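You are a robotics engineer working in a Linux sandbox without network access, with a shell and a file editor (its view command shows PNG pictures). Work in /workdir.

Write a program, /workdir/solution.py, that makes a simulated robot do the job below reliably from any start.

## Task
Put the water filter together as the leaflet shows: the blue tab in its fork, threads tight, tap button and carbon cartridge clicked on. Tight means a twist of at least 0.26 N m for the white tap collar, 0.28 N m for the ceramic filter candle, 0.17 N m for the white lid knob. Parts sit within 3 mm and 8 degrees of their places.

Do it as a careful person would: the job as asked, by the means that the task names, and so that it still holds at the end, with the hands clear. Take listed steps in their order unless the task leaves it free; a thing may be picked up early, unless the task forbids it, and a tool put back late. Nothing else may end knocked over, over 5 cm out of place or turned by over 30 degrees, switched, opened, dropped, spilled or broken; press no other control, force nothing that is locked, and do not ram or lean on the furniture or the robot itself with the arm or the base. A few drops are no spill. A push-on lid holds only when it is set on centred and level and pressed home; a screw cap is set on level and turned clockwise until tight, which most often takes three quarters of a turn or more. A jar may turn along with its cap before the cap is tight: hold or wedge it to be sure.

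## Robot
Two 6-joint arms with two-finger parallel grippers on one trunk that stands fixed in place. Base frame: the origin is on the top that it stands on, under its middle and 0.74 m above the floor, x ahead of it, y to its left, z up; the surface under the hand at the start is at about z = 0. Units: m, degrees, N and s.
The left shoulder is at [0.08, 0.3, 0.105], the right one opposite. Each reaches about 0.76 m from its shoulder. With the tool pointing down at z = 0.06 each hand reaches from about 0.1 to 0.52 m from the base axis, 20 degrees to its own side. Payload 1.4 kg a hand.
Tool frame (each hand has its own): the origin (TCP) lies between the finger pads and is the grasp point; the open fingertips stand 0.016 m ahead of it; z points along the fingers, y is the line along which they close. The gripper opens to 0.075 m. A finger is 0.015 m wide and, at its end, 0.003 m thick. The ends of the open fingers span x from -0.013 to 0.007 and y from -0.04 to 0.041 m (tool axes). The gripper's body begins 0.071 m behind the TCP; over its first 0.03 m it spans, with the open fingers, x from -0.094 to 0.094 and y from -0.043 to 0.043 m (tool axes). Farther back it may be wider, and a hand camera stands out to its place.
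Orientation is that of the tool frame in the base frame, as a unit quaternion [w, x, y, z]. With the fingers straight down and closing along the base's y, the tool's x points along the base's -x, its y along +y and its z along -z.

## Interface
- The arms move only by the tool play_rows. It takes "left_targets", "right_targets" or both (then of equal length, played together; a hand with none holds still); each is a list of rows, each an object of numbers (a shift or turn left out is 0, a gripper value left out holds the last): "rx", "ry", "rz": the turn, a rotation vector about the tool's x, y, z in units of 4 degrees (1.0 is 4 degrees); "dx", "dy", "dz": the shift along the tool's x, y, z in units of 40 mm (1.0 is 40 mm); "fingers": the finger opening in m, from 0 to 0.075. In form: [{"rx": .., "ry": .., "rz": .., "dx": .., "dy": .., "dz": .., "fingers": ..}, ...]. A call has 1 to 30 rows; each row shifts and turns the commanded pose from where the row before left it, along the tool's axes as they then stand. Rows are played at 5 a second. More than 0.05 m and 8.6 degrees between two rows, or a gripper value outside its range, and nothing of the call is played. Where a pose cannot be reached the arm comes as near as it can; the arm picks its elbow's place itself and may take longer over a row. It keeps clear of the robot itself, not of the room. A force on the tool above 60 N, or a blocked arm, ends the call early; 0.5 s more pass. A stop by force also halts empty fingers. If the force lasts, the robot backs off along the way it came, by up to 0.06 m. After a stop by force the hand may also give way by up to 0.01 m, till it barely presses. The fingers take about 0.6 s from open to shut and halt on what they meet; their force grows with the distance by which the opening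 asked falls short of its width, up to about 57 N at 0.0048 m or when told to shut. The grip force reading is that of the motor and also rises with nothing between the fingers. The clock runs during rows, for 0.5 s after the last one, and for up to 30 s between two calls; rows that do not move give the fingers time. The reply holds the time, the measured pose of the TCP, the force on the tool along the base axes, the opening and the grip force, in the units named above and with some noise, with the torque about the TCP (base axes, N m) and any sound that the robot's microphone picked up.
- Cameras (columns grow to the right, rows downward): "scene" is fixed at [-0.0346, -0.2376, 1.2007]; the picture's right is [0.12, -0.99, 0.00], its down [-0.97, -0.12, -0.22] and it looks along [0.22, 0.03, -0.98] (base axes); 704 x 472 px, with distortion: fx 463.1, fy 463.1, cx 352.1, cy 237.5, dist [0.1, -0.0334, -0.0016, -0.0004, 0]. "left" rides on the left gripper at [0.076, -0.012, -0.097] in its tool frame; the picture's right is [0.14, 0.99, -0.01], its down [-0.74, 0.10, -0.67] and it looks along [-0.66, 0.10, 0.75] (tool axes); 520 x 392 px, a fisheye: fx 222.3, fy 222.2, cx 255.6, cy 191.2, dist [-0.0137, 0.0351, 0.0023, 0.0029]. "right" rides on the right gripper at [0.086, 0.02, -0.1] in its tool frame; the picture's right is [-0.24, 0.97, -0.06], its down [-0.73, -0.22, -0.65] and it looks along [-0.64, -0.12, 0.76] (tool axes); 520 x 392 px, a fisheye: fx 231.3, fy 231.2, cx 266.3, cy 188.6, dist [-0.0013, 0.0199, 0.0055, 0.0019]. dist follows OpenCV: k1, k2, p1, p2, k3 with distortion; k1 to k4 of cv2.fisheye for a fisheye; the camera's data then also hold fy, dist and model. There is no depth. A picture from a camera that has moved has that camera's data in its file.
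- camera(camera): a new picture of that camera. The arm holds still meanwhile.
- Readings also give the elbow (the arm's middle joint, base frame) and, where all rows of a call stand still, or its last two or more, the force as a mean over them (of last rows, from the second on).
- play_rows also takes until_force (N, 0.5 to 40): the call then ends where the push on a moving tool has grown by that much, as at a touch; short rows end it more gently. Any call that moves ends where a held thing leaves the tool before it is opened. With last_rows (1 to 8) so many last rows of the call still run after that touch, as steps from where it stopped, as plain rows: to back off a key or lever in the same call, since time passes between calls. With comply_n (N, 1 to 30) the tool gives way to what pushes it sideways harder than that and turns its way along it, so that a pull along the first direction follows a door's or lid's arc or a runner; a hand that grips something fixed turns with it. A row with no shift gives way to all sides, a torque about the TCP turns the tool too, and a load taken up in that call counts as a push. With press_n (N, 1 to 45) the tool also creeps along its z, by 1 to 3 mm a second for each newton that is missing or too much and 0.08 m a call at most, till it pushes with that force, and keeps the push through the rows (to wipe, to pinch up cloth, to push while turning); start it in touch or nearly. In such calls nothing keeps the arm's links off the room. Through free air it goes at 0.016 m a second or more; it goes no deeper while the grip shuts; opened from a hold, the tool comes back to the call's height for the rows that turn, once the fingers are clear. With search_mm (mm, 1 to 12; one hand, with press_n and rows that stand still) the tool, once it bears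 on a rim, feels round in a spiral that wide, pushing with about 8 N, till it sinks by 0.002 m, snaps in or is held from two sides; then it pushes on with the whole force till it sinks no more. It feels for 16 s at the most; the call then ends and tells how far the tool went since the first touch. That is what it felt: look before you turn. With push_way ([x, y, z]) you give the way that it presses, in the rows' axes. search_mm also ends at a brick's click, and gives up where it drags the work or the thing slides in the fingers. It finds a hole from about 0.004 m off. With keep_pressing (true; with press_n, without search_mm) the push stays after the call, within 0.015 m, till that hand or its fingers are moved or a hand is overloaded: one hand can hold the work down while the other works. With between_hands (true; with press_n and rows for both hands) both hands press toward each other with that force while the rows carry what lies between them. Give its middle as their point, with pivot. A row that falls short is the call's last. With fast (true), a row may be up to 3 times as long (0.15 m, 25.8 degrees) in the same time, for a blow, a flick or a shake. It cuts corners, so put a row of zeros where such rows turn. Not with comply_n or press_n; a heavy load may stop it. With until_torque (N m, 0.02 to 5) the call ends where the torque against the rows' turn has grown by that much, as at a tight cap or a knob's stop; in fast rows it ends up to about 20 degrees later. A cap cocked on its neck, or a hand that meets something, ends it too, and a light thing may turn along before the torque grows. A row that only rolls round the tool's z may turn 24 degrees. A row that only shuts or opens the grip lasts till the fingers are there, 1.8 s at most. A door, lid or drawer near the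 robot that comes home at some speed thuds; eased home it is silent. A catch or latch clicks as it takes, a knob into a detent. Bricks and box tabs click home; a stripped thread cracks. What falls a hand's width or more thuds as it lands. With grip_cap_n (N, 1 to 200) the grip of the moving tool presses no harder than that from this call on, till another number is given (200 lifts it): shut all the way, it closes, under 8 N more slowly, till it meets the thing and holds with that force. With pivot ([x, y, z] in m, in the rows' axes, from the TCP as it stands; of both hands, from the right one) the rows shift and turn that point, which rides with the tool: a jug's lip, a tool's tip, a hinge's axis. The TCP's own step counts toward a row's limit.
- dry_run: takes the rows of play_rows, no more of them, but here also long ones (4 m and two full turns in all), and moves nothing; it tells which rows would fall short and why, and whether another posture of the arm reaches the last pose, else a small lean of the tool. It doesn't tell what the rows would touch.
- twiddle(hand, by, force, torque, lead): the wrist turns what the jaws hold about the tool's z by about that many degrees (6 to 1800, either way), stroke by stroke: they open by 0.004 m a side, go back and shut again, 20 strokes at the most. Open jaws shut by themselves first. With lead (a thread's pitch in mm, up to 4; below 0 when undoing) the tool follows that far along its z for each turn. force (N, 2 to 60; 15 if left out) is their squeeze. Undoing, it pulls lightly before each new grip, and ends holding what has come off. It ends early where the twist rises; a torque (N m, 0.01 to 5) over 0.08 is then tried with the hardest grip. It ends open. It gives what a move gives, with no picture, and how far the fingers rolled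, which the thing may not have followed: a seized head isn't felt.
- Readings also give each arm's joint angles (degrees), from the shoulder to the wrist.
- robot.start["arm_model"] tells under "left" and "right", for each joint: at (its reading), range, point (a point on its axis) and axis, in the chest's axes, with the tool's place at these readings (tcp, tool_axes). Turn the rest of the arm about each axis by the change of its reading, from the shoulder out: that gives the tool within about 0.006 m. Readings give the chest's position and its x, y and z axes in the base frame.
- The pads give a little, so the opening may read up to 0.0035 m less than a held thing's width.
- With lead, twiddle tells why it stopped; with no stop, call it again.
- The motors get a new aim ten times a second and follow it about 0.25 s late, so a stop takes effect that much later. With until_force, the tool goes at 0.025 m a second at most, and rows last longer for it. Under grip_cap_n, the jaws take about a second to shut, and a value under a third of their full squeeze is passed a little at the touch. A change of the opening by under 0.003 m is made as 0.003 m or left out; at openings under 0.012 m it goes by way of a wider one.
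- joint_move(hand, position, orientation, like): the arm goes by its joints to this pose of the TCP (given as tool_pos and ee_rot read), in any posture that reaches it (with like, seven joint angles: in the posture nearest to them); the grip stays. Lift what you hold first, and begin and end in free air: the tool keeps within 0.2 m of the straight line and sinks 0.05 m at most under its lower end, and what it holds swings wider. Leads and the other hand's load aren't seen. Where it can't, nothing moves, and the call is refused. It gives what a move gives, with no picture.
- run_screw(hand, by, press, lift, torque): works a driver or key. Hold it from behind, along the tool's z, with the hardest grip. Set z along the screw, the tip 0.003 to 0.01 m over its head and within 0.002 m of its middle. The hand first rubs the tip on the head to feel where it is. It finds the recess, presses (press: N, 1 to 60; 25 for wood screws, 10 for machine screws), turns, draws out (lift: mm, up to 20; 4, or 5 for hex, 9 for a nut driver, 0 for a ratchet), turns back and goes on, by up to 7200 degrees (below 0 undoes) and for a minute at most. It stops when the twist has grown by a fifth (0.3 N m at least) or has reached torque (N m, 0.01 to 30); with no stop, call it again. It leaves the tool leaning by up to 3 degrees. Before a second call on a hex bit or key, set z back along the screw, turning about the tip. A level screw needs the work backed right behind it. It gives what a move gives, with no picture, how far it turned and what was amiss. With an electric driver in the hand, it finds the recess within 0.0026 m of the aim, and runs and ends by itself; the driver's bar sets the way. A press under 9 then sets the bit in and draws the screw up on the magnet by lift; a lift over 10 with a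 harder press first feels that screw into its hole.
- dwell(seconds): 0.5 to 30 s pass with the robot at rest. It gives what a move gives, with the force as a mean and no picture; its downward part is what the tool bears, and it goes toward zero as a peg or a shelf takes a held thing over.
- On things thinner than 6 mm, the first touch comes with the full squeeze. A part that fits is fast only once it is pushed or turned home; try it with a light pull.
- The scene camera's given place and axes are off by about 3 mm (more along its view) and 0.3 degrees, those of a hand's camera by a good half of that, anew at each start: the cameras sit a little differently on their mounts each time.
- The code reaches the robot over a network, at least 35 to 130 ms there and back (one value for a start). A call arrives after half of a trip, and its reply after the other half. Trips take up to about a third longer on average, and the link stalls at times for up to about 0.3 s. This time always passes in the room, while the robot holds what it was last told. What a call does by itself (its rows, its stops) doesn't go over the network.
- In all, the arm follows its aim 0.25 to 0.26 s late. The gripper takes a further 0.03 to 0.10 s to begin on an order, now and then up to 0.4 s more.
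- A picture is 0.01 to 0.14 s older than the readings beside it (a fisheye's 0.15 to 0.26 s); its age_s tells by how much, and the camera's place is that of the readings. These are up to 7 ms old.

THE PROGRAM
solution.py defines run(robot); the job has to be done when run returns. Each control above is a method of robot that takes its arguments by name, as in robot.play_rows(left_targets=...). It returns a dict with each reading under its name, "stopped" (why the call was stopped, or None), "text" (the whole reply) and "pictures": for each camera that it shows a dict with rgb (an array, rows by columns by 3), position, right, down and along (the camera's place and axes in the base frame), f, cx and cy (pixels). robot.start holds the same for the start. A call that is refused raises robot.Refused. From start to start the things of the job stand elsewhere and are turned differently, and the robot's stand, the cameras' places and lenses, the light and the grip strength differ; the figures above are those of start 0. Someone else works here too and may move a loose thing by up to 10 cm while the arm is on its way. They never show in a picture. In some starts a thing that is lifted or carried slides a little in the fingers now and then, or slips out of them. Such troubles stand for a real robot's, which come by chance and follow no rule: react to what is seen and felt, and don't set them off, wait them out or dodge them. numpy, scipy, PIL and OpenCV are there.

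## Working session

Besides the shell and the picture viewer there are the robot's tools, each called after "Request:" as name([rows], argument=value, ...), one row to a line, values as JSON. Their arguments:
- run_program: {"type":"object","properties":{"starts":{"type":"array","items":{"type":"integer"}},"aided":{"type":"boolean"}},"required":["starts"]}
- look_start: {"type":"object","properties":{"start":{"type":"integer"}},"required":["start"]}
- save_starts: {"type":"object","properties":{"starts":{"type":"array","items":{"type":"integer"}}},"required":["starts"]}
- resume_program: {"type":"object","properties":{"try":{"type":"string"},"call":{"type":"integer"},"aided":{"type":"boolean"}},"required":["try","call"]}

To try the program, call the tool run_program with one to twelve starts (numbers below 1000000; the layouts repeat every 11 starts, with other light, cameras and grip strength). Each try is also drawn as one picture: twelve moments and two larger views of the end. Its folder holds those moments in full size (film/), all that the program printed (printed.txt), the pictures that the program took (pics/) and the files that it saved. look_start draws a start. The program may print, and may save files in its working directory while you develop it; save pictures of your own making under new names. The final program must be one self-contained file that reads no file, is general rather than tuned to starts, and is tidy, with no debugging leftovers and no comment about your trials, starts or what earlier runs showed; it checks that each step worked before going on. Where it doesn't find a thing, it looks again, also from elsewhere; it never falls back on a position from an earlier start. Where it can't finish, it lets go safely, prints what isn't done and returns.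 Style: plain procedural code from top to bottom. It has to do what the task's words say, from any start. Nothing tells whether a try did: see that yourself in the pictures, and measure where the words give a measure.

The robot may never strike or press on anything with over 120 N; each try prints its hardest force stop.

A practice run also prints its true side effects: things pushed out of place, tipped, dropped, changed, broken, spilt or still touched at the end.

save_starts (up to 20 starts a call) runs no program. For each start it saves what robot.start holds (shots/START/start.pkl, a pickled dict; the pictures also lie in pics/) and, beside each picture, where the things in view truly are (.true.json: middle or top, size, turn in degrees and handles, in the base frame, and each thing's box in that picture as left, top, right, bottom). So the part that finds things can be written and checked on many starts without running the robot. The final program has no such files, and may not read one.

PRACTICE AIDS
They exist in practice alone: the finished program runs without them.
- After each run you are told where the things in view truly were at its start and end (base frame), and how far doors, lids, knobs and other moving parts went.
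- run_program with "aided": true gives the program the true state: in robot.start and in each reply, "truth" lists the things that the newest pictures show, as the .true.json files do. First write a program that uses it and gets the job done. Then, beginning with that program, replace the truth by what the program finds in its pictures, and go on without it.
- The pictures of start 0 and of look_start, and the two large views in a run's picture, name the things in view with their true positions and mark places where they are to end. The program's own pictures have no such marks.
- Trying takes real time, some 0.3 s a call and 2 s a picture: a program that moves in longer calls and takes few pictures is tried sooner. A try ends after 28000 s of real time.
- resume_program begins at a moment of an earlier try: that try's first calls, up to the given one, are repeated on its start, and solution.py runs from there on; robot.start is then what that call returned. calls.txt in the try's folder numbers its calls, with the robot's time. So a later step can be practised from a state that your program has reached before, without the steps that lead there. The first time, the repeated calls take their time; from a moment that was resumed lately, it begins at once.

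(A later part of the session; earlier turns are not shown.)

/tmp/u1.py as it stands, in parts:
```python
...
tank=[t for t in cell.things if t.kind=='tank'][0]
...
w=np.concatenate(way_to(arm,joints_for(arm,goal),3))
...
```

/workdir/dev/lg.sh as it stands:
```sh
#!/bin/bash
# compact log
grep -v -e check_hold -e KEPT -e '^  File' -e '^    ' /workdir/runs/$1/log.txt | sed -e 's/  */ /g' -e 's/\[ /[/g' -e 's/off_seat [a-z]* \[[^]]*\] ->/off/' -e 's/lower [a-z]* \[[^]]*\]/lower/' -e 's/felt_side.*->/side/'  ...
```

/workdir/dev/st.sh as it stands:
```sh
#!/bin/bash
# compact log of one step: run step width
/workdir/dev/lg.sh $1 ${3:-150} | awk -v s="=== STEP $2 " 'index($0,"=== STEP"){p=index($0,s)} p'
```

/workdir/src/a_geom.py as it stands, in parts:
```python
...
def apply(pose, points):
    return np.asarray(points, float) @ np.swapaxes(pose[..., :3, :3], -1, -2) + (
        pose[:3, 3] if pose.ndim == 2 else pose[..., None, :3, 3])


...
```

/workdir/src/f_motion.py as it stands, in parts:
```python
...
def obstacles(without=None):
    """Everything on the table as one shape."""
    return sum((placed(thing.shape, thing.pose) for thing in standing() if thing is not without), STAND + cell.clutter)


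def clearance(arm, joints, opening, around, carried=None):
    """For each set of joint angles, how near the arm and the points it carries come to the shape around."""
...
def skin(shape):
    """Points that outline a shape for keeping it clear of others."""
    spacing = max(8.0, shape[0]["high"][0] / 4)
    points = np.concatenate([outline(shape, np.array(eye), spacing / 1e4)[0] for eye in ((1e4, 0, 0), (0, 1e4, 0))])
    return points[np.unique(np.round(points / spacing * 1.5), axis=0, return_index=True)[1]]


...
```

```bash
cd /workdir && cat >> /tmp/u1.py <<'E'
around=obstacles();carried=apply(hold,skin(tank.shape))
print(len(carried),clearance(arm,w[::4],3,around,carried))
print(skin(tank.shape).round().tolist())
E
python3 /tmp/u1.py | tail -4; cat src/b_bodies.py; grep -n '"tank"' src/d_shapes.py
```

```text
[ 34.93 -12.43  82.12  57.28  85.51  -1.34] [320.86  90.3  336.65] [374.16 147.47 229.26] 0.5914780753633075
11
48 [22. 22. 22. 22. 22. 22. 22. 22. 22. 22. 22. 22. 22. 22. 22. 22. 22. 22. 22. 22. 22. 22. 22. 22. 22. 22. 22. 22. 22. 22.]
[[-79.0, -21.0, 116.0], [-84.0, 1.0, 12.0], [-84.0, 1.0, 35.0], [-84.0, 1.0, 58.0], [-84.0, 1.0, 81.0], [-84.0, 1.0, 104.0], [-82.0, 0.0, 116.0], [-79.0, 21.0, 116.0], [-71.0, -41.0, 116.0], [-71.0, 41.0, 116.0], [-58.0, -58.0, 116.0], [-58.0, 58.0, 116.0], [-41.0, -71.0, 116.0], [-41.0, 71.0, 116.0], [-21.0, -79.0, 116.0], [-21.0, 79.0, 116.0], [-21.0, 81.0, 116.0], [1.0, -84.0, 12.0], [1.0, -84.0, 35.0], [1.0, -84.0, 58.0], [1.0, -84.0, 81.0], [1.0, -84.0, 104.0], [-0.0, -82.0, 116.0], [1.0, 84.0, 12.0], [1.0, 84.0, 35.0], [1.0, 84.0, 58.0], [1.0, 84.0, 81.0], [1.0, 84.0, 104.0], [0.0, 82.0, 116.0], [21.0, 81.0, 116.0], [26.0, -80.0, 116.0], [26.0, 80.0, 116.0], [45.0, -71.0, 116.0], [45.0, 71.0, 116.0], [61.0, -57.0, 116.0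], [61.0, 57.0, 116.0], [73.0, -40.0, 116.0], [73.0, 40.0, 116.0], [79.0, -21.0, 116.0], [81.0, -21.0, 116.0], [84.0, 1.0, 12.0], [84.0, 1.0, 35.0], [84.0, 1.0, 58.0], [84.0, 1.0, 81.0], [84.0, 1.0, 104.0], [84.0, 0.0, 116.0], [81.0, 21.0, 116.0], [80.0, 26.0, 116.0]]


# ---------------------------------------------------------------- shapes: lists of bodies

FAR = 60.0  # distances to a shape are known up to this
PITCH = 2.0  # of the table's map
MAP = np.stack(np.meshgrid(np.arange(-80, 800, PITCH), np.arange(-860, 920, PITCH), 0.0, indexing="ij"), -1)[:, :, 0]
COARSE_MAP = cv2.resize(MAP, None, fx=0.1, fy=0.1, interpolation=cv2.INTER_AREA)


def circle(radius, height, count):
    angles = np.arange(count) * 2 * np.pi / count
    return np.stack([radius * np.cos(angles), radius * np.sin(angles), np.full(count, float(height))], 1)


def lathe(profile, x=0.0, y=0.0, clear=False):
    """A body of revolution. profile: its corners, clockwise from the top; each a radius, a height, and the
    weight of that edge where it shows as a crease and not as a contour."""
    corners = np.array(profile, float)
    (radius, top), bottom = corners[:, :2].max(0), corners[:, 1].min()
    grid = np.zeros((int((top - bottom + 2 * FAR) * 5) + 2, int((radius + FAR) * 5) + 2), np.uint8)
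    cv2.fillPoly(grid, [np.round((corners[:, :2] + (0, FAR - bottom)) * 5).astype(np.int32)], 1)
    outside, within = (cv2.distanceTransform(mask, cv2.DIST_L2, 5) for mask in (1 - grid, grid))
    return {"corners": corners, "grid": (outside - np.maximum(within - 1, 0)) / 5, "pose": shift(x, y), "clear": clear,
            "low": np.array([-radius, -radius, bottom]), "high": np.array([radius, radius, top]),
            "points": np.concatenate([circle(r, z, 20) for r, z, _ in corners])}


def post(x, y, radius, top, bottom=0.0):
    return lathe([(0, top, 0), (radius, top, 1), (radius, bottom, 1), (0, bottom, 0)], x, y)


def hull(corners, weight=1.0):
    """A convex body with these corners; its sharp edges count with this weight."""
    corners = np.array(corners, float)
    body = ConvexHull(corners)
    lines = [corners[np.delete(face, k)] for i, face in enumerate(body.simplices)
             for k, j in enumerate(body.neighbors[i])
             if j > i and weight and body.equations[i, :3] @ body.equations[j, :3] < 0.9]
    return {"planes": np.unique(body.equations.round(5), axis=0), "lines": lines, "weight": weight, "points": corners,
            "pose": np.eye(4), "clear": False, "low": corners.min(0), "high": corners.max(0)}


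def box(xs, ys, zs, weight=1.0):
    return hull([(x, y, z) for x in xs for y in ys for z in zs], weight)


def heap(area, height, slope=0.0):
    """A body of this height that covers an area of the table's map, and leans away from the robot by this slope."""
    pose = np.eye(4)
    pose[0, 2] = slope
    return {"map": cv2.distanceTransform(np.uint8(~area), cv2.DIST_L2, 5).clip(0, 999) * PITCH, "pose": pose, "clear": True,
            "low": MAP[0, 0] - 20 * UP, "high": MAP[-1, -1] + height * UP}


def placed(shape, pose):
    return [dict(body, pose=pose @ body["pose"]) for body in shape]


def distances(shape, points, most=FAR):
    """How far each point lies outside the shape, up to most."""
    flat = points.reshape(-1, 3)
    nearest = np.full(len(flat), most)
    for body in shape:
        size = size_of(body["pose"])
        middle = apply(body["pose"], (body["low"] + body["high"]) / 2)
        near = np.flatnonzero(np.abs(flat[:, 1] - middle[1]) < size * norm(body["high"] - body["low"]) / 2 + most)
        local = apply(inv(body["pose"]), flat[near])
        within = np.all((local > body["low"] - most) & (local < body["high"] + most), -1)
        near, local = near[within], local[within]
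        if "planes" in body:
            found = (local @ body["planes"][:, :3].T + body["planes"][:, 3]).max(1)
        elif "map" in body:
            cells = ((local[:, :2] - body["low"][:2]) / PITCH + 0.5).astype(int).clip(0, np.array(body["map"].shape) - 1)
            found = np.maximum(body["map"][cells[:, 0], cells[:, 1]], local[:, 2] - body["high"][2])
        else:
            cells = (np.stack([local[:, 2] - body["low"][2] + FAR, np.hypot(local[:, 0], local[:, 1])]) * 5 + 0.5).astype(int)
            found = body["grid"].take(np.ravel_multi_index(cells, body["grid"].shape, mode="clip"))
        found = np.maximum(found, 0.4 * found + 5) if body.get("guarded") else found  # the robot itself keeps off it
        nearest[near] = np.minimum(nearest[near], found * size)
    return nearest.reshape(points.shape[:-1])


def body_outline(body, eye, spacing):
    """Pieces of a body's edges and flanks as seen from eye: each its points, directions and weight."""
    lines = [(a, b, body["weight"]) for a, b in body.get("lines", [])]
    corners = body.get("corners", np.zeros((0, 3)))
    facing = np.arctan2(eye[1], eye[0])
    for (r0, z0, _), (r, z, weight), (r2, z2, _) in zip(np.roll(corners, 1, 0), corners, np.roll(corners, -1, 0)):
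        if r > 0:
            out = apply(spin("z", np.degrees(facing)), circle(1, 0, int(np.clip(2 * np.pi * r / spacing, 10, 120))))
            before, after = ((out @ eye - r) * fall + (eye[2] - z) * run for fall, run in ((z0 - z, r - r0), (z - z2, r2 - r)))
            weights = np.where(before * after < 0, 1.0, weight)
            yield (r * out + z * UP)[weights > 0], np.cross(UP, out)[weights > 0], weights[weights > 0]
        if z - z2 > 0.5 and max(r, r2) > 0:
            cosine = (r + (r2 - r) * (eye[2] - z) / (z2 - z)) / max(np.hypot(*eye[:2]), 1e-6)
            for a in (facing + np.arccos(cosine) * side for side in (1, -1) if abs(cosine) < 1):
                out = np.array([np.cos(a), np.sin(a), 0.0])
                lines.append((r * out + z * UP, r2 * out + z2 * UP, 1.0))
    for a, b, weight in lines:
        count = int(norm(b - a) / spacing + 0.3)
        yield (a + (np.arange(count)[:, None] + 0.5) / max(count, 1) * (b - a),
               np.tile((b - a) / norm(b - a), (count, 1)), weight)


def outline(shape, eye, pitch):
    """Points on the shape's edges and flanks, pitch apart as seen from eye, with directions and weights."""
    points, ways, weights = [], [], []
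    for body in shape:
        local = apply(inv(body["pose"]), eye)
        for piece, way, weight in body_outline(body, local, pitch * norm(local - (body["low"] + body["high"]) / 2)):
            points.append(apply(body["pose"], piece))
            ways.append(way @ body["pose"][:3, :3].T)
            weights.append(np.ones(len(piece)) * weight)
    return np.concatenate(points), np.concatenate(ways), np.concatenate(weights)


def hidden(screen, points, eye, length=330):
    """Which points the screen, a shape, hides from eye."""
    length = min(norm(points - eye).max(initial=0) - 25, length)
    steps = np.r_[0.7, 1.3, np.arange(2.0, 30.0, 1.4), np.arange(30.0, length, 3.0)]
    rays = (eye - points) / norm(eye - points)[:, None]
    along = points[:, None] + rays[:, None] * steps[:, None]
    return (distances([body for body in screen if not body["clear"]], along, 0.0) < -0.15).any(1)
30:    "tank": [lathe([(81.7, 116, 0), (83.8, 116, 0), (83.8, 0, 0), (81.7, 0, 0)], clear=True)],
```

```bash
cd /workdir && grep -l "stopped on its way" runs/*/log.txt; grep -B6 "stopped on its way" runs/07*/log.txt runs/069*/log.txt | cut -c1-200; grep -n "tank" runs/071_start28/log.txt | head -12 | cut -c1-220
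```

```text
runs/042_start7/log.txt
runs/056_start0/log.txt
runs/056_start2/log.txt
runs/060_start3/log.txt
runs/064_start20/log.txt
runs/070_start25/log.txt
runs/070_start25/log.txt-[1080|1981] check_hold view -> fit(0.65 v2.2 l4) slid [-3.6 -0.3  1.1  0.1  0.1  1.4]
runs/070_start25/log.txt-[1080|1981] off_seat view [  0.    0.  125.2] -> [11.2 -1.3 32.6  1.1 -3.6  0.2]
runs/070_start25/log.txt-[1082|1985] check_hold view -> fit(0.66 v3.2 l4) slid [-4.2  5.   4.8  2.3  0.7  1.2]
runs/070_start25/log.txt-[1082|1985] off_seat view [  0.    0.  125.2] -> [14.9  0.8 30.4  1.9 -3.3 -0.6]
runs/070_start25/log.txt-tank: the filter's base is not where it was seen
runs/070_start25/log.txt-[1087|1993] check_hold view -> fit(0.69 v6.1 l3) slid [-8.   8.6  9.   5.   1.6  1.9]
runs/070_start25/log.txt:tank: the right arm was stopped on its way
runs/070_start25/log.txt-[1094|2007] check_hold view -> fit(0.63 v1.9 l15) slid [ 6.6 -1.2 -0.9 -0.3 -3.8  0.3]
runs/070_start25/log.txt-[1123|2052] survey -> view missing []
runs/070_start25/log.txt:tank: the right arm was stopped on its way
327:[545|973] next_carry candle [406.4 -16.5 133.7] -> (tank[487. 233.   0.] plan(left w180 t62 -20>40 sFalse m29) [420.  900.    0.3])
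329:[549|989] go_above tank[486. 233.   0.] plan(left w180 t62 -20>40 sFalse m29) -> True
330:[554|995] grip left tank 0 -> None F[ 0.8 -0.2  0.1] T[-0.06, -0.03, -0.01] o3.1 z109.5
375:[652|1178] survey -> view missing ['tank']
483:[834|1566] survey -> view missing ['tank']
598:[982|1862] === STEP 16 ('tank', 0)
599:tank: no tank is to be seen
600:[1039|1963] survey -> view missing ['tank']
602:[1042|1979] examine view tank [592.   52.   -0.1] 11 -> fit(0.02 v1.3 l0)
603:[1042|1979] examine view tank [592.   92.   -0.1] 11 -> fit(0.02 v2.0 l0)
604:[1042|1979] examine view tank [532.   28.   -0.1] 11 -> fit(0.08 v1.1 l0)
605:[1042|1979] examine view tank [552.   64.   -0.1] 11 -> fit(0.06 v1.1 l0)
```

View /workdir/runs/071_start28/film.png

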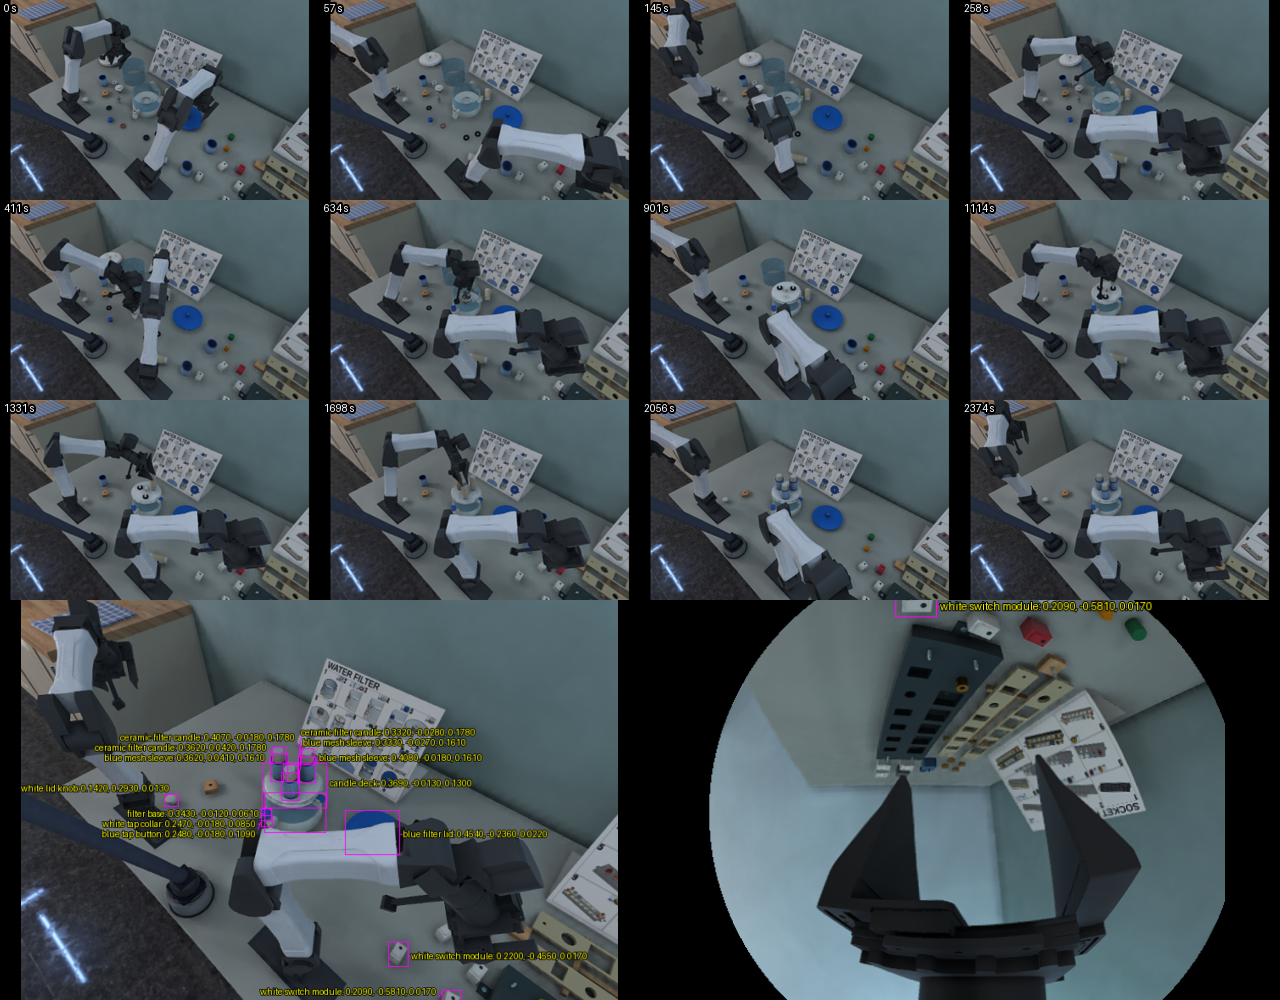

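```bash
cd /workdir && sed -n 134,260p src/i_plan.py; sed -n 326,376p runs/071_start28/log.txt | sed -e 's/  */ /g' | cut -c1-170
```

```text
def free_places(thing, angle=None, away_from=()):
    """Poses on the bare table where the thing could be set down, leaning by the angle or as it does now:
    between the arms, or away from these things."""
    if angle is None:
        angle = min(LEANS.get(thing.kind, (0,)), key=lambda angle: abs(angle - lean(thing.pose)))
    radius, _, height = thing.shape[0]["high"]
    radius = (np.hypot(radius, height / 2) if angle % 180 else 100 if thing.kind == "deck" else radius) * cell.size
    bare = cv2.distanceTransform(np.uint8(cell.bare), cv2.DIST_L2, 5)[::10, ::10] * PITCH
    places = MAP[::10, ::10] + cell.errors[TABLE] * UP
    others = [it for it in cell.things if it is not thing]
    gaps = [norm(places[..., :2] - footprint(it)[0]) - footprint(it)[1] - 30 * (lies(it.pose) or it is cell.base) for it in others]
    room = np.min([bare] + gaps + [distances(STAND, places + 20 * UP, 200.0)], 0) - radius
    reach = np.max([norm(places - arm.foot[:3, 3]) for arm in cell.arms], 0)
    reach = -np.min([norm(places - it.pose[:3, 3]) for it in away_from], 0).clip(0, 400) if away_from else reach
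    merit = np.where((room > 14) & (places[..., 0] > 120), np.minimum(room, 60) - 0.3 * reach, -np.inf)
    while merit.max() > -np.inf:
        place = places[np.unravel_index(merit.argmax(), merit.shape)]
        merit[norm(places - place) < 55] = -np.inf
        for turn in range(0, 360, 45) if angle % 180 or thing.kind == "deck" else (0,):
            yield resting(thing.kind, place, turn, angle)


def stopovers(thing, goal, angle):
    """Ways to the goal by a place where the thing is set down, leaning by the angle or as it does now:
    each its merit, the thing, the first plan and that place. For a part on its head, the first plan is enough."""
    best = -np.inf
    for count, pose in enumerate(free_places(thing, angle)):
        if not count:
            from_here, to_goal = planner(thing, thing.pose, pose, False), planner(thing, pose, goal, True)
        first = from_here(pose)
        second = first and (to_goal(pose) or lean(thing.pose) > 135 and SimpleNamespace(merit=0))
        if second:
            merit = 0.6 * min(first.merit, second.merit) + 0.2 * (first.merit + second.merit) - 8
            best = max(best, merit)
            yield merit, thing, first, pose
        if count > 200 or best + count / 6 > 20:
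            break


def clearing(thing):
    """The move of a neighbour that is in the way of the hand: that neighbour, the plan and its new place; or None."""
    def ease():
        return max(grasps(thing, thing.pose, pick_lifts(thing.kind, thing.pose), *choices(thing.kind, thing.pose)).max(), 0)

    hindered, others = ease(), [it for it in cell.things if it is not thing and it is not cell.base and not it.stopovers]
    for neighbour in sorted(others, key=lambda it: norm(footprint(it)[0] - footprint(thing)[0]) - footprint(it)[1])[:4]:
        cell.things.remove(neighbour)
        helps = ease() > hindered + 4
        cell.things.append(neighbour)
        from_here = helps and planner(neighbour, neighbour.pose, neighbour.pose, False)
        for pose in free_places(neighbour, None, (thing, cell.base)) if helps else ():
            if (plan := from_here(pose)) and plan.merit > 20:
                return neighbour, plan, pose


def next_carry(kind, goal):
    """The best next move to get a part of this kind to the goal: a thing, and the plan and the stopover if there are any.
    Parts that are hard to get at are fetched out first, while the filter is still low."""
    ways = []
    for thing in [thing for thing in cell.things if thing.kind == kind]:
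        if lies(thing.pose) and PARTS[kind].flat:
            continue
        plan = lean(thing.pose) < 135 and planner(thing, thing.pose, goal, True)(thing.pose)
        options = [(plan.merit, thing, plan, None)] if plan else []
        if thing.stopovers < 4 and not (plan and plan.merit > 15):
            stand_up = lies(thing.pose) and kind not in ("spindle", "candle")
            options += stopovers(thing, goal, 104) if lean(thing.pose) > 135 else stopovers(thing, goal, 0) if stand_up else []
            options += [] if options and lean(thing.pose) > 135 else stopovers(thing, goal, None)
        if all(way[2].merit < 8 for way in options) and (way := clearing(thing)):
            return way
        ways += sorted(options, key=lambda way: way[0])[-1:]
    if not ways:
        return thing, None, None
    return max(ways, key=lambda way: way[0] + 100 * (way[3] is not None and way[2].merit < 18))[1:]


def best_drag(thing):
    """The best way to drag a small part into the open with shut fingers on its top: the arm, the tool's pose
    against the part's place, and the shift; or None."""
    around, points, place = obstacles(thing), apply(thing.pose, skin(thing.shape)), place_of(thing.kind, thing.pose)
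    hands = np.concatenate([tool_at((points[:, 2].max() - place[2] - 3) * UP, TURNS[::2], tilt) @ spin("z", roll) @ shift(-4, 0, -16)
                            for tilt in (5, 20, 35, 50, 65) for roll in (0, -45, 45, -90, 90)])

    def room(way):
        across = 0.5 * abs(way @ thing.pose[:3, 2]) * PARTS[thing.kind].flat  # a ring on its edge is tipped over
        nearer = -0.1 * max(norm(place + way - arm.foot[:3, 3]) for arm in cell.arms)
        return sum(distances(around, points + share * way).min() for share in (0.15, 0.3, 0.5, 1)) + across + nearer

    found = []
    for way in sorted(circle(55, 0, 24), key=room)[-9:]:
        for arm in cell.arms:
            merit = np.min([merits(arm, shift(*place + share * way) @ hands, (2, 20), 0, around) for share in (0, 0.5, 1)], 0)
            merit += 0.15 * room(way) - 8 * hands[:, 2, 2]
            found.append((merit.max(), arm, hands[merit.argmax()], way))
    merit, *best = max(found, key=lambda each: each[0])
    return best if merit > -np.inf and thing.shape[0]["high"][0] < 60 else None


def best_hand(tools, tilts, lifts, opening, strokes):
    """The best arm, tilt and turn for work at the tool poses tools(turn, tilt), and how far it can turn from there."""
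    found, around = [], obstacles(cell.base) + placed(cell.built, cell.base.pose)
    for arm in cell.arms:
        near = norm(true_tool(arm)[:3, 3] - tools(0, tilts[0])[:3, 3]) < 120
        merit = merits(arm, np.array([tools(TURNS, tilt) for tilt in tilts]), lifts, opening, around)
        merit, stroke = stroke_merits(merit) if strokes else (merit, np.zeros(merit.shape))
        merit += 5 * near - 0.1 * np.abs(np.array(tilts) - 20)[:, None]
        i, j = np.unravel_index(merit.argmax(), merit.shape)
        found.append((merit[i, j], arm, tilts[i], TURNS[j], stroke[i, j]))
    best = max(found, key=lambda each: each[0])
    if best[0] == -np.inf:
        raise Trouble("no hand gets there")
    return best[1:]


def seat_of(kind, stud=0):
    """Where a part belongs, in the base's axes."""
    if kind in ("seal", "spindle", "collar", "button"):
        return shift(0, TAP_Y, PARTS[kind].seat)
    if kind in ("washer", "candle", "sleeve"):
        return shift(*cell.studs[stud], PARTS[kind].seat)
    return shift(z=PARTS[kind].seat)
[545|973] === STEP 10 ('candle', 0)
[545|973] next_carry candle [406.4 -16.5 133.7] -> (tank[487. 233. 0.] plan(left w180 t62 -20>40 sFalse m29) [420. 900. 0.3])
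[549|989] barred left [453.3 160.5 109.2] -> False
[549|989] go_above tank[486. 233. 0.] plan(left w180 t62 -20>40 sFalse m29) -> True
[554|995] grip left tank 0 -> None F[ 0.8 -0.2 0.1] T[-0.06, -0.03, -0.01] o3.1 z109.5
[556|996] check_hold view -> fit(0.50 v2.2 l1) slid [-2.8 1.1 0.8 0.9 -0.2 1.3]
[558|1002] check_hold view -> fit(0.62 v1.1 l1) slid [-1.4 1.5 1.2 0.9 0.2 0.4]
[559|1006] lower left [468.2 837.3 104.7] -> -19.2 F[2.1 2.8 0.3] T[-0.05, -0.04, -0.03] o3.1 z85.5
[560|1006] >> heard: thud | heard=thud
[562|1008] set_down left [420. 900. 0.3] 40.0 -> None
[562|1008] next_carry candle [406.4 -16.5 133.7] -> (sleeve[ 205. -399. 0.] plan(right w0 t44 -70>-10 sFalse m33) [ 540. -380. 0.2])
[565|1022] examine view sleeve[ 204. -397. 0.] [ 204.4 -397.1 0.1] 5 -> fit(0.79 v0.1 l0)
[568|1025] barred right [ 204.3 -394.5 59.1] -> False
[568|1025] go_above sleeve[ 205. -397. 0.] plan(right w0 t44 -70>-10 sFalse m33) -> True
[573|1033] grip right sleeve 0 -> None F[ 0.1 0.3 -0.1] T[-0.04, -0.02, 0.01] o43.7 z59.2
[576|1037] check_hold view -> fit(0.74 v0.8 l0) slid [-0.3 -0.5 -0.6 -0.2 0.5 0. ]
[578|1043] lower right [ 537.2 -379.5 54.3] -> 4.0 F[-1.2 0.1 5.4] T[0.0, 0.09, -0.02] o43.7 z58.2
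[582|1047] set_down right [ 540. -380. 0.2] -10.0 -> None
[582|1047] next_carry candle [406.4 -16.5 133.7] -> (candle[538. -24. 19.] plan(right w180 t134 12>0 sFalse m13) [431.7 251.7 18.5])
[584|1053] examine view candle[535. -26. 19.] [499.1 -52.8 0.2] 5 -> fit(0.63 v0.4 l90)
[587|1056] barred right [489.6 -61.4 24.9] -> False
[587|1056] go_above candle[535. -25. 18.] plan(right w180 t134 12>0 sFalse m13) -> True
[592|1063] grip right candle 0 -> None F[0.3 0.2 0.1] T[0.04, -0.03, -0.02] o35.5 z23.5
[595|1071] check_hold view -> fit(0.74 v0.7 l90) slid [ 0.1 0.6 -0.2 0.6 -0.2 -0. ]
[597|1077] lower right [392.2 209.4 17.9] -> 4.8 F[-1.6 -4. 5.4] T[-0.15, 0.01, -0.06] o35.5 z22.7
[601|1080] examine view candle[432. 252. 18.] [400. 220. 0.2] 10 -> fit(0.76 v1.0 l90)
[601|1080] set_down right [431.7 251.7 18.5] 0.0 -> None
[601|1080] next_carry candle [406.4 -16.5 133.7] -> (candle[428. 258. 18.] plan(left w0 t58 0>90 s110.0 m30) None)
[604|1097] examine view candle[429. 256. 19.] [396.6 225.4 0.2] 5 -> fit(0.70 v0.5 l90)
[605|1097] barred left [388.1 217.4 21.2] -> False
[605|1097] go_above candle[429. 256. 19.] plan(left w0 t58 0>90 s110.0 m30) -> True
[606|1097] >> the left forearm leant on something, up to 5 N | the left forearm leant on something, up to 5 N=
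[607|1101] >> the left forearm leant on something, up to 14 N | the left forearm leant on something, up to 14 N=
[608|1102] >> the left forearm leant on something, up to 13 N | the left forearm leant on something, up to 13 N=
[609|1103] >> the left forearm leant on something, up to 21 N | the left forearm leant on something, up to 21 N=
[610|1104] >> the left forearm leant on something, up to 19 N | the left forearm leant on something, up to 19 N=
[610|1106] grip left candle 0 -> None F[-2.7 4.7 5.3] T[-0.12, -0.25, -0.01] o36.2 z22.5
[611|1106] >> the left forearm leant on something, up to 19 N | the left forearm leant on something, up to 19 N=
[614|1114] check_hold view -> fit(0.65 v3.3 l3) slid [-0.2 2.4 -1.8 2.3 1.5 -0. ]
[614|1114] off_seat view [ 22.3 38.5 138. ] -> [-1.8 1.8 31.1 2.7 1.3 -0. ]
[616|1117] check_hold view -> fit(0.65 v3.3 l0) slid [ 0.1 2.4 -1.8 2.4 1.2 -0. ]
[616|1117] off_seat view [ 22.3 38.5 138. ] -> [ 1. 1.9 19.7 -0.2 -0.3 0.4]
[618|1119] check_hold view -> fit(0.66 v3.3 l0) slid [ 0.5 2.3 -1.8 2.3 0.8 -0. ]
[618|1119] off_seat view [ 22.3 38.5 138. ] -> [-0. -0.5 19.6 0.2 -0.1 0.2]
[620|1125] lower left [401. -16.6 191.3] -> 10.8 F[ 0.5 -1.9 5. ] T[0.05, 0.07, -0.02] o36.0 z202.1
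[620|1125] felt_side left [ 22.6 39.1 138. ] [ 0.7 -2.7 1.3] [ 0. -0. -0.] -> [-0.4 -0. ]
[621|1125] check_hold view -> fit(0.63 v3.2 l2) slid [-0.2 2.3 -1.8 2.2 1.5 -0. ]
[621|1125] off_seat view [ 22.6 39.1 138. ] -> [ 4.3 -3.8 11.9 -1. -1.1 0.8]
candle: the candle slid past its place
[652|1178] survey -> view missing ['tank']
[654|1186] check_hold view -> fit(0.78 v2.7 l88) slid [ 0.3 1.6 -1.7 1.5 0.9 -0. ]
```

```bash
cd /workdir && sed -n 150,360p src/h_scene.py
```

```text
        poses = np.concatenate([shift(x, y) @ poses[:36] for x in range(-18, 19, 4) for y in range(-18, 19, 4)])
        pose = poses[colour_match(view, kind, poses).argmax()]
        poses, spread = (pose, turned_round(kind, pose) @ shift(z=5)), np.eye(6)[:, (1, 2, 3)] * (3, 4, 5)
    elif kind == "deck":
        poses = poses[[colour_match(view, kind, poses).argmax()]]
    elif kind == "base":
        poses = poses[np.argsort([agreement(view, visible_edges(view, shape[2:], pose, []), pose) for pose in poses])[-3:]]
    else:
        poses, spread = poses[:1], spread[:, :2]
    return max((fit(view, shape, pose, spread, []) for pose in poses), key=lambda found: found.score)


def appraise(views, kind, place):
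    """Fits a thing of this kind near the place, in the views that show it best.
    Gives the agreement of its edges and of its colours over these views, and its pose."""
    weights = np.sqrt([showing(view, SHAPES[kind], resting(kind, place, 0, 90 * (kind == "candle"))) + 1e-9 for view in views])
    some = [i for i in np.argsort(-weights)[:8] if weights[i] > 0.3 * weights.max()]
    pose = max((fit_near(views[i], kind, place) for i in some[:3]), key=lambda found: found.score).pose
    fits = [fit(views[i], SHAPES[kind], pose, sliding(pose, 2.2), []) for i in some]
    scores = [(found.score, colour_match(views[i], kind, found.pose)) for i, found in zip(some, fits)]
    return *np.average(scores, 0, weights[some]), np.median([found.pose for found in fits], 0)


def candidates(views, kind, most=7):
    """The appraisals of the places that look most like a thing of this kind."""
    weights = [worth(view, MAP) * cv2.blur(np.float32(from_above(view, view.valid, 12)), (15, 15)) ** 4 for view in views]
    alike = sum(weight * cv2.dilate(likeness(view, kind, cell.size), None, iterations=2 * (len(views) > 1))
                for view, weight in zip(views, weights)) / (sum(weights) + 1e-5)
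    for place, radius in (footprint(it) for it in standing() if footprint(it)[1] < 60):
        alike[norm(MAP[..., :2] - place) < radius + 3] = -9
    alike[(distances(cell.clutter[1:], MAP - (30, 0, 0)) <= 0) | (distances(STAND, MAP) <= 0)] = -9
    best, found = alike.max(), []
    while len(found) < most and alike.max() > best - 0.7:
        place = MAP[np.unravel_index(alike.argmax(), alike.shape)]
        alike[norm(MAP - place) < (50 if kind == "candle" else 1.3 * SHAPES[kind][0]["high"][0] + 12)] = -9
        found.append(appraise(views, kind, place))
    return found


def gauge_size(scene):
    """Takes the size of the parts against their shapes from the large round ones."""
    sizes = np.arange(0.82, 1.11, 0.02)
    weights = softmax([12 * sum(likeness(scene, kind, size).max() for kind in ("base", *WIDE)) for size in sizes])
    cell.size = sizes @ weights
    cell.doubt[SIZE, SIZE] += np.cov(100 * sizes, aweights=weights, bias=True)


def footprint(thing):
    return place_of(thing.kind, thing.pose)[:2], thing.shape[0]["high"][0] * size_of(thing.pose)


def apart(kind, pose):
    """Whether a thing of this kind has room at the pose, beside, on or in the known ones."""
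    place, radius = place_of(kind, pose), SHAPES[kind][0]["high"][0] * cell.size
    inside = apply(pose, circle(0.7 * radius, SHAPES[kind][0]["high"][2] / 2, 12))
    if cell.fitted and (distances(placed(cell.built, cell.base.pose), inside) < -1).mean() > 0.5:
        return False
    return all(norm(place[:2] - footprint(it)[0]) > (0.4 if {kind, it.kind} <= {"seal", "washer"} else 0.8) * (radius + footprint(it)[1])
               or radius < 60 < footprint(it)[1] and (it.kind == "tank" or place[2] > cell.errors[TABLE] + 6) for it in standing())


def missing(kind):
    return MARKS[kind][0] - cell.fitted.count(kind) - sum(it.kind == kind for it in cell.things)


def believed(kind, found):
    """The poses of those candidates that may be further things of this kind, the likeliest first."""
    for score, colour, pose in sorted(found, key=lambda each: -each[0] * each[1]):
        place = place_of(kind, pose)
        new = all(norm(place[:2] - footprint(it)[0]) > 12 for it in cell.mistaken if it.kind == kind)
        if missing(kind) > 0 and score > MARKS[kind][1] and colour > MARKS[kind][2] and new and apart(kind, pose):
            yield pose


def register(views, thing):
    """Lets the filter learn from a large thing in the hands' views that show it, and places them all anew."""
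    shows = [showing(view, thing.shape, thing.pose) for view in views]
    for i in np.argsort(shows)[::-1]:
        if shows[i] > 0.008:
            locate(take_up(views[i]), thing)
    for view in views:
        take_up(view)


def find_bare_base(scene, views):
    """Finds the base in each view by itself, since the views do not agree well yet, and takes the place that most bear out.
    Its round body then brings the views together, and they tell how it is turned."""
    shape = SHAPES["base"]
    found = [(score * colour, pose) for view in [scene] + views for score, colour, pose in candidates([view], "base", 1)
             if score > MARKS["base"][1] and colour > MARKS["base"][2] and showing(view, shape, pose) > 0.008]
    if not found:
        return
    pose = max(found, key=lambda one: one[0] * sum(merit for merit, each in found if norm((each - one[1])[:3, 3]) < 70))[1]
    overhead = fit(scene, shape[:2], pose, sliding(pose, 25), [])
    cell.base = base = new_thing("base", overhead.pose if overhead.score > 0.4 else pose)
    cell.things.append(base)
    forget(BASE, [8, 8, 3] if overhead.score > 0.4 else [25, 25, 3])
    base.face = shape[:2]
    register(views, base)
    base.face, views = shape, [view for view in [scene] + views if showing(view, shape, base.pose) > 0.008]
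    poses = [fit_near(view, "base", fit(view, shape[:2], base.pose, sliding(base.pose, 5), []).pose[:3, 3] * (1, 1, 0)).pose
             for view in views]
    pose = max(poses, default=pose, key=lambda each: sum(fit(view, shape, each, sliding(each, 5), []).score for view in views))
    base.pose = base.pose @ spin("z", bearing(pose[:3, 0]) - bearing(base.pose[:3, 0]))


def find_things(scene, views):
    """Adds the missing things that show in the scene view and the hands' views, and maps what else stands on the table."""
    doubt, first, cell.clutter = cell.doubt.copy(), not cell.size, []
    if first:
        gauge_size(scene)
    if missing("base"):
        find_bare_base(scene, views)
    for view in [scene] + views:
        cover(view, sum((placed(thing.shape, thing.pose) for thing in standing()), []))
    for kind in list(MARKS)[1:]:
        for pose in believed(kind, candidates([scene] + views, kind)) if missing(kind) and kind not in cell.toppled else ():
            cell.things.append(thing := new_thing(kind, pose))
            if first and kind in WIDE:
                watch(thing, 8)
                register(views, thing)
            for view in [scene] + views:
                cover(view, placed(thing.shape, thing.pose))
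        if kind in ("tank", "spindle"):  # the last of the large parts, and of all
            map_clutter([scene] + views)
    cell.doubt += 0.1 * doubt * first  # later looks from close by count for more than these


def morphed(area, operation, width):
    disc = cv2.getStructuringElement(cv2.MORPH_ELLIPSE, (int(width / PITCH) | 1,) * 2)
    return cv2.morphologyEx(np.uint8(area), operation, disc) > 0


def map_clutter(views):
    """Maps what is not bare table in most views that show it: low things, and large bright ones that stand tall."""
    known = sum((placed(thing.shape, thing.pose) for thing in standing()), [])
    seen, taken, bright = (np.zeros(MAP.shape[:2]) for _ in range(3))
    for view in views:
        shows = from_above(view, view.valid * ~silhouette(view, known, 5)) > 0
        busy, weight = shows & (from_above(view, np.uint8(view.busy)) > 0), shows * np.sqrt(worth(view, MAP))
        bright += weight * morphed(busy & (from_above(view, view.tone)[..., 0] > -0.7), cv2.MORPH_CLOSE, 70)
        seen, taken = seen + weight, taken + weight * morphed(busy, cv2.MORPH_CLOSE, 24)
    low = morphed(morphed(taken > 0.7 * seen + 0.02, cv2.MORPH_OPEN, 14), cv2.MORPH_ERODE, 4)
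    low &= distances(STAND, MAP) > 22
    tall = (bright > 0.6 * seen) & (MAP[..., 0] > 450)
    tall &= morphed(morphed(tall, cv2.MORPH_OPEN, 110), cv2.MORPH_DILATE, 50)
    cell.clutter, cell.bare = [heap(low, 45), heap(tall, 290, 0.2)], ~low & ~tall


def scene_view():
    picture = cell.robot.camera(camera="scene")["pictures"]["scene"]
    return overview(prepare(picture))


def changed(view):
    """The pixels in which a scene view differs from the first one."""
    ratio = np.log(view.rgb + 0.2) - np.log(cell.first_view.rgb + 0.2)
    return norm(ndimage.gaussian_filter(ratio - np.median(ratio, (0, 1)), (1, 1, 0))) > 0.12


def still_there(view, thing):
    """Whether the thing shows where it was, or cannot be seen there."""
    area = silhouette(view, placed(thing.shape, thing.pose))
    if (view.valid[area] == 0).mean() > 0.3 or (changed(view) | cell.first_view.valid)[area & (view.valid > 0)].mean() < 0.1:
        return True
    found = fit(view, thing.shape, thing.pose, sliding(thing.pose, 4), [])
    edges, colours = MARKS[thing.kind][1:3]
    return found.score > 0.85 * edges and colour_match(view, thing.kind, found.pose) > 0.9 * colours


def tour():
    """Views of the whole table from the cameras of the empty hands: each arm swings in stretched, and out again bent."""
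    postures = [(heading, 14, 62, 84, 64, 95) for heading in range(-95, 60, 29)]
    postures += [(heading, -14, 92, 84, 120, -85) for heading in range(50, -130, -35)]
    views = []
    for arm in [arm for arm in cell.arms if not arm.load]:
        for posture in postures:
            joints = np.array([posture, np.subtract(posture, (0, 12, 18, 0, 0, 0))])
            for goal in true_tool(arm, joints)[clearance(arm, joints, 0, obstacles()) == ROOM][:1]:
                travel(arm, goal, 0)
                views.append(overview(snap(arm)))
        park(arm, 105)
    return views


def survey():
    """Looks over the table with the arms swung aside, and drops the things that are gone.
    The hands' cameras then look for all that is missing. Gives the scene view."""
    for arm in cell.arms:
        park(arm, 105)
    scene = scene_view()
    cell.first_view = cell.first_view or scene
    kept = [arm.load for arm in cell.arms] + [find_base(scene)] if cell.base else []
    cell.things = [it for it in cell.things if any(it is each for each in kept) or still_there(scene, it)]
    cell.base = None if missing("base") else cell.base
    if any(missing(kind) > (bool(cell.loose) and kind == cell.loose.kind) for kind in set(MARKS) - cell.toppled):
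        find_things(scene, tour())
    cover(scene, sum((placed(thing.shape, thing.pose) for thing in standing()), []))
    loosen(BASE, [8, 8, 2])
    return scene


def find_base(view):
    """Finds the filter again if it has been moved, and leaves it out of the view. Gives it, unless it is still bare."""
    base = cell.base
    if cell.fitted or cell.loose:
        near, far = (fit(view, base.shape, base.pose, np.eye(6)[:, (0, 1, 5)] * spread, []) for spread in ((7, 7, 1), (45, 45, 8)))
        base.pose = far.pose if far.score > near.score + 0.08 else base.pose
        cover(view, placed(base.shape, base.pose))
        return base
```

```bash
cd /workdir && dev/st.sh 071_start22 4 170 | tail -22; dev/st.sh 071_start22 5 170 | grep -v -E 'examine|look_at' | head -60
```

```text
[290|562] === STEP 4 ('mineral', 0)
[290|562] next_carry mineral [422.3 -184.3 47.5] -> (mineral[316. 212. 1.] plan(right w0 t32 60>70 sFalse m29) None)
[293|575] examine view mineral[317. 211. 1.] [316.5 211. 1.3] 5 -> fit(0.76 v0.1 l0)
[294|575] barred right [315.5 209.2 34.5] -> False
[294|575] go_above mineral[317. 211. 1.] plan(right w0 t32 60>70 sFalse m29) -> True
[299|584] grip right mineral 0 -> None F[0.2 -0. 0.4] T[-0.04, 0.03, 0.04] o53.5 z33.9
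[302|590] off [-5.7 3.2 15.6 -0.2 3.9 0.1]
[304|592] off [-0.8 0.4 16.7 0.4 0.1 0. ]
[306|595] off [1.5 -2.4 13. -0.1 -0.1 0.4]
[308|597] off [-0.4 -0.2 11.5 -0.1 -0.1 -0.1]
[310|602] lower -> -0.4 F[-1.1 0.3 3.4] T[0.03, -0.02, -0.06] o53.0 z83.2
[310|602] IN by readings [0.1 0.2 -0.4 -0.1 -0.2 -0. ]
[313|604] seat_check right mineral [0. 0. 46.5] -> [0.4 0.3 -0.2 0.6 -0.2 0. ]
[313|604] base est [421.9 -185.4 1.4] -83.2 size 0.994 true [397. -195. 64.] tilt 0 yaw -83.0 [0.0, 0.129] [(([421., -185., 66.]), 0, 160.0, [0.046, 0.086])]
[313|604] === STEP 5 ('carbon', 0)
[313|604] next_carry carbon [421.9 -185.4 77.6] -> (carbon[289. 138. 1.] plan(right w0 t16 60>100 sFalse m34) None)
[315|609] go_above carbon[335. 168. 1.] plan(right w0 t16 60>100 sFalse m34) -> False
[315|609] next_carry carbon [421.9 -185.4 77.6] -> (carbon[335. 168. 1.] plan(right w0 t28 60>100 sFalse m32) None)
[320|616] barred right [338.1 167.3 26.6] -> False
[320|616] go_above carbon[339. 168. 1.] plan(right w0 t28 60>100 sFalse m32) -> True
[325|624] grip right carbon 0 -> None F[1.7 2.3 1.3] T[-0.02, 0.03, -0.02] o52.7 z28.9
[328|629] off [1.1 2.2 24.2 0.8 1.3 -0.2]
[330|631] off [-1.7 -0.3 13.1 -1.5 -4. -0.3]
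[332|634] off [0.7 -2.2 11.6 -0.2 0.2 -0.1]
[334|637] off [0.1 -1.3 13.7 0.1 -0.2 0.3]
[337|644] lower -> 8.1 F[1.2 0.2 5.4] T[-0.07, 0.04, -0.01] o52.7 z113.2
[337|644] IN by readings [3.8 0.3 8.2 -0.2 -1. -0.2]
[339|647] best_hand fn (8 14 20 28 36 44) (0 27.5) 9 False -> (right 20 100.0 0.0)
[346|656] lower 5 -> -5.2 F[2. 0.5 1.1] T[-0.02, 0.01, -0.02] o5.0 z118.4
[347|658] bear 20 0 moved [-15. -5.1 -19.8] [-0.8 3.3 -0. ] F[-1.9 -0.7 16. ] T[0.0, -0.19, -0.02] o5.0 z98.6 [0. 1. 1. 3. -0. 0.]
[348|660] bear 28 0 moved [-0.7 -0.2 -3.9] [-0.3 0.3 -0. ] F[-3.2 -0.8 24.1] T[-0.08, -0.21, 0.01] o5.0 z94.7 [0. 2. 1. 3. -0. 0.]
[349|661] bear 35 0 moved [-1.6 -0.2 -2.8] [-0.2 0.3 -0. ] F[-3.9 -1.2 33.3] T[-0.03, -0.35, -0.03] o5.0 z91.9 [0. 2. 2. 3. -0. 0.]
[350|663] bear 42 0 moved [-0. -0.5 -0.8] [-0.2 0.2 -0. ] F[-4. -1.1 41.5] T[-0.04, -0.43, 0.0] o5.0 z91.1 [0. 2. 2. 4. -0. 0.]
[351|665] bear 47.5 0 moved [-0.3 0.3 -1. ] [0. -0.1 -0. ] F[-6.7 -2.2 46.3] T[0.14, -0.45, -0.03] o5.0 z90.1 [0. 3. 2. 4. -0. 0.]
[354|667] seat_check right carbon [0. 0. 76.6] -> None
[354|667] best_hand fn (20 32 44 56 68) (0) 45 True -> (right 32 160.0 120.0)
[356|671] seat_check right carbon [0. 0. 76.6] -> None
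[358|677] seat_check right carbon [0. 0. 76.6] -> None
carbon: the carbon does not show in its place
[365|690] survey -> view missing ['carbon']
[365|690] best_hand fn (20 32 44 56 68) (0) 45 True -> (right 32 160.0 120.0)
[368|700] seat_check right carbon [0. 0. 76.6] -> None
[370|706] seat_check right carbon [0. 0. 76.6] -> None
[373|714] survey -> view missing ['carbon']
[380|742] search carbon view -> None [('carbon[495. -171. 73.]', 90)] true [(([481., -171., 73.]), 90, -76.0, [0.041, 0.105])]
[380|742] next_carry carbon [420.5 -184.9 77.6] -> (carbon[495. -171. 73.] None None)
[380|742] best_drag carbon[495. -171. 73.] -> (right [-3.6 -1.7 66.9] [-38.9 38.9 0. ])
[387|762] lower 2 -> 9.5 F[2.6 0.5 4. ] T[-0.01, 0.03, 0.01] o0.0 z116.1
[389|768] drag carbon[494. -169. 73.] -> None [(([439., -137., 76.]), 46, -55.0, [0.039, 0.113])]
carbon: the carbon lay where no hand could grip it
[396|780] survey -> view missing ['carbon']
[465|1008] search carbon view -> None [('carbon[416. -133. 46.]', 0)] true [(([424., -134., 75.]), 44, -70.0, [0.041, 0.108])]
[465|1008] next_carry carbon [420.7 -185.2 77.6] -> (carbon[416. -133. 46.] plan(right w0 t-8 -80>-10 sFalse m12) None)
[468|1024] go_above carbon[435. -160. 46.] plan(right w0 t-8 -80>-10 sFalse m12) -> False
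[468|1024] next_carry carbon [420.7 -185.2 77.6] -> (carbon[435. -160. 46.] plan(right w0 t20 50>100 sFalse m21) None)
[470|1032] go_above carbon[422. -183. 46.] plan(right w0 t20 50>100 sFalse m21) -> False
[470|1032] next_carry carbon [420.7 -185.2 77.6] -> (carbon[422. -183. 46.] plan(right w0 t12 10>100 sFalse m28) None)
[480|1045] barred right [418.2 -189.5 71.2] -> False
[480|1045] go_above carbon[418. -190. 46.] plan(right w0 t12 10>100 sFalse m28) -> True
[481|1045] >> stopped in row 6 (right hand): the force on the tool passed its limit at 67 N (the readings are from after the stop); the commanded pose is now the measured
[483|1048] >> stopped in row 3 (right hand): the force on the tool passed its limit at 75 N (the readings are from after the stop); the commanded pose is now the measured
carbon: the fingers missed the carbon
[493|1071] survey -> view missing []
[493|1071] next_carry carbon [421.6 -183.2 77.9] -> (carbon[418. -190. 46.] plan(right w0 t12 50>100 sFalse m27) None)
[499|1084] barred right [419.6 -184.8 71.3] -> False
[499|1084] go_above carbon[419. -185. 46.] plan(right w0 t12 50>100 sFalse m27) -> True
[504|1091] grip right carbon 0 -> None F[3.1 -3.4 13.8] T[0.06, 0.18, -0.05] o53.0 z69.4
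[508|1095] off [2.2 1.1 26.9 0.3 -1.7 -0. ]
[510|1098] off [1.1 -2.3 15.6 -0.1 0. -0.6]
[512|1101] off [0.6 0.9 15.9 -0.1 0.1 0. ]
[514|1103] off [-1.1 -0.9 12.9 0.1 -0.3 0. ]
[516|1108] lower -> -2.1 F[2.2 0.8 0.5] T[-0.04, 0.0, 0.01] o53.0 z97.5
[516|1108] IN by readings [-1.5 -0.1 -2.1 -0. 0.5 0.2]
[518|1111] best_hand fn (8 14 20 28 36 44) (0 27.5) 9 False -> (right 20 100.0 0.0)
```

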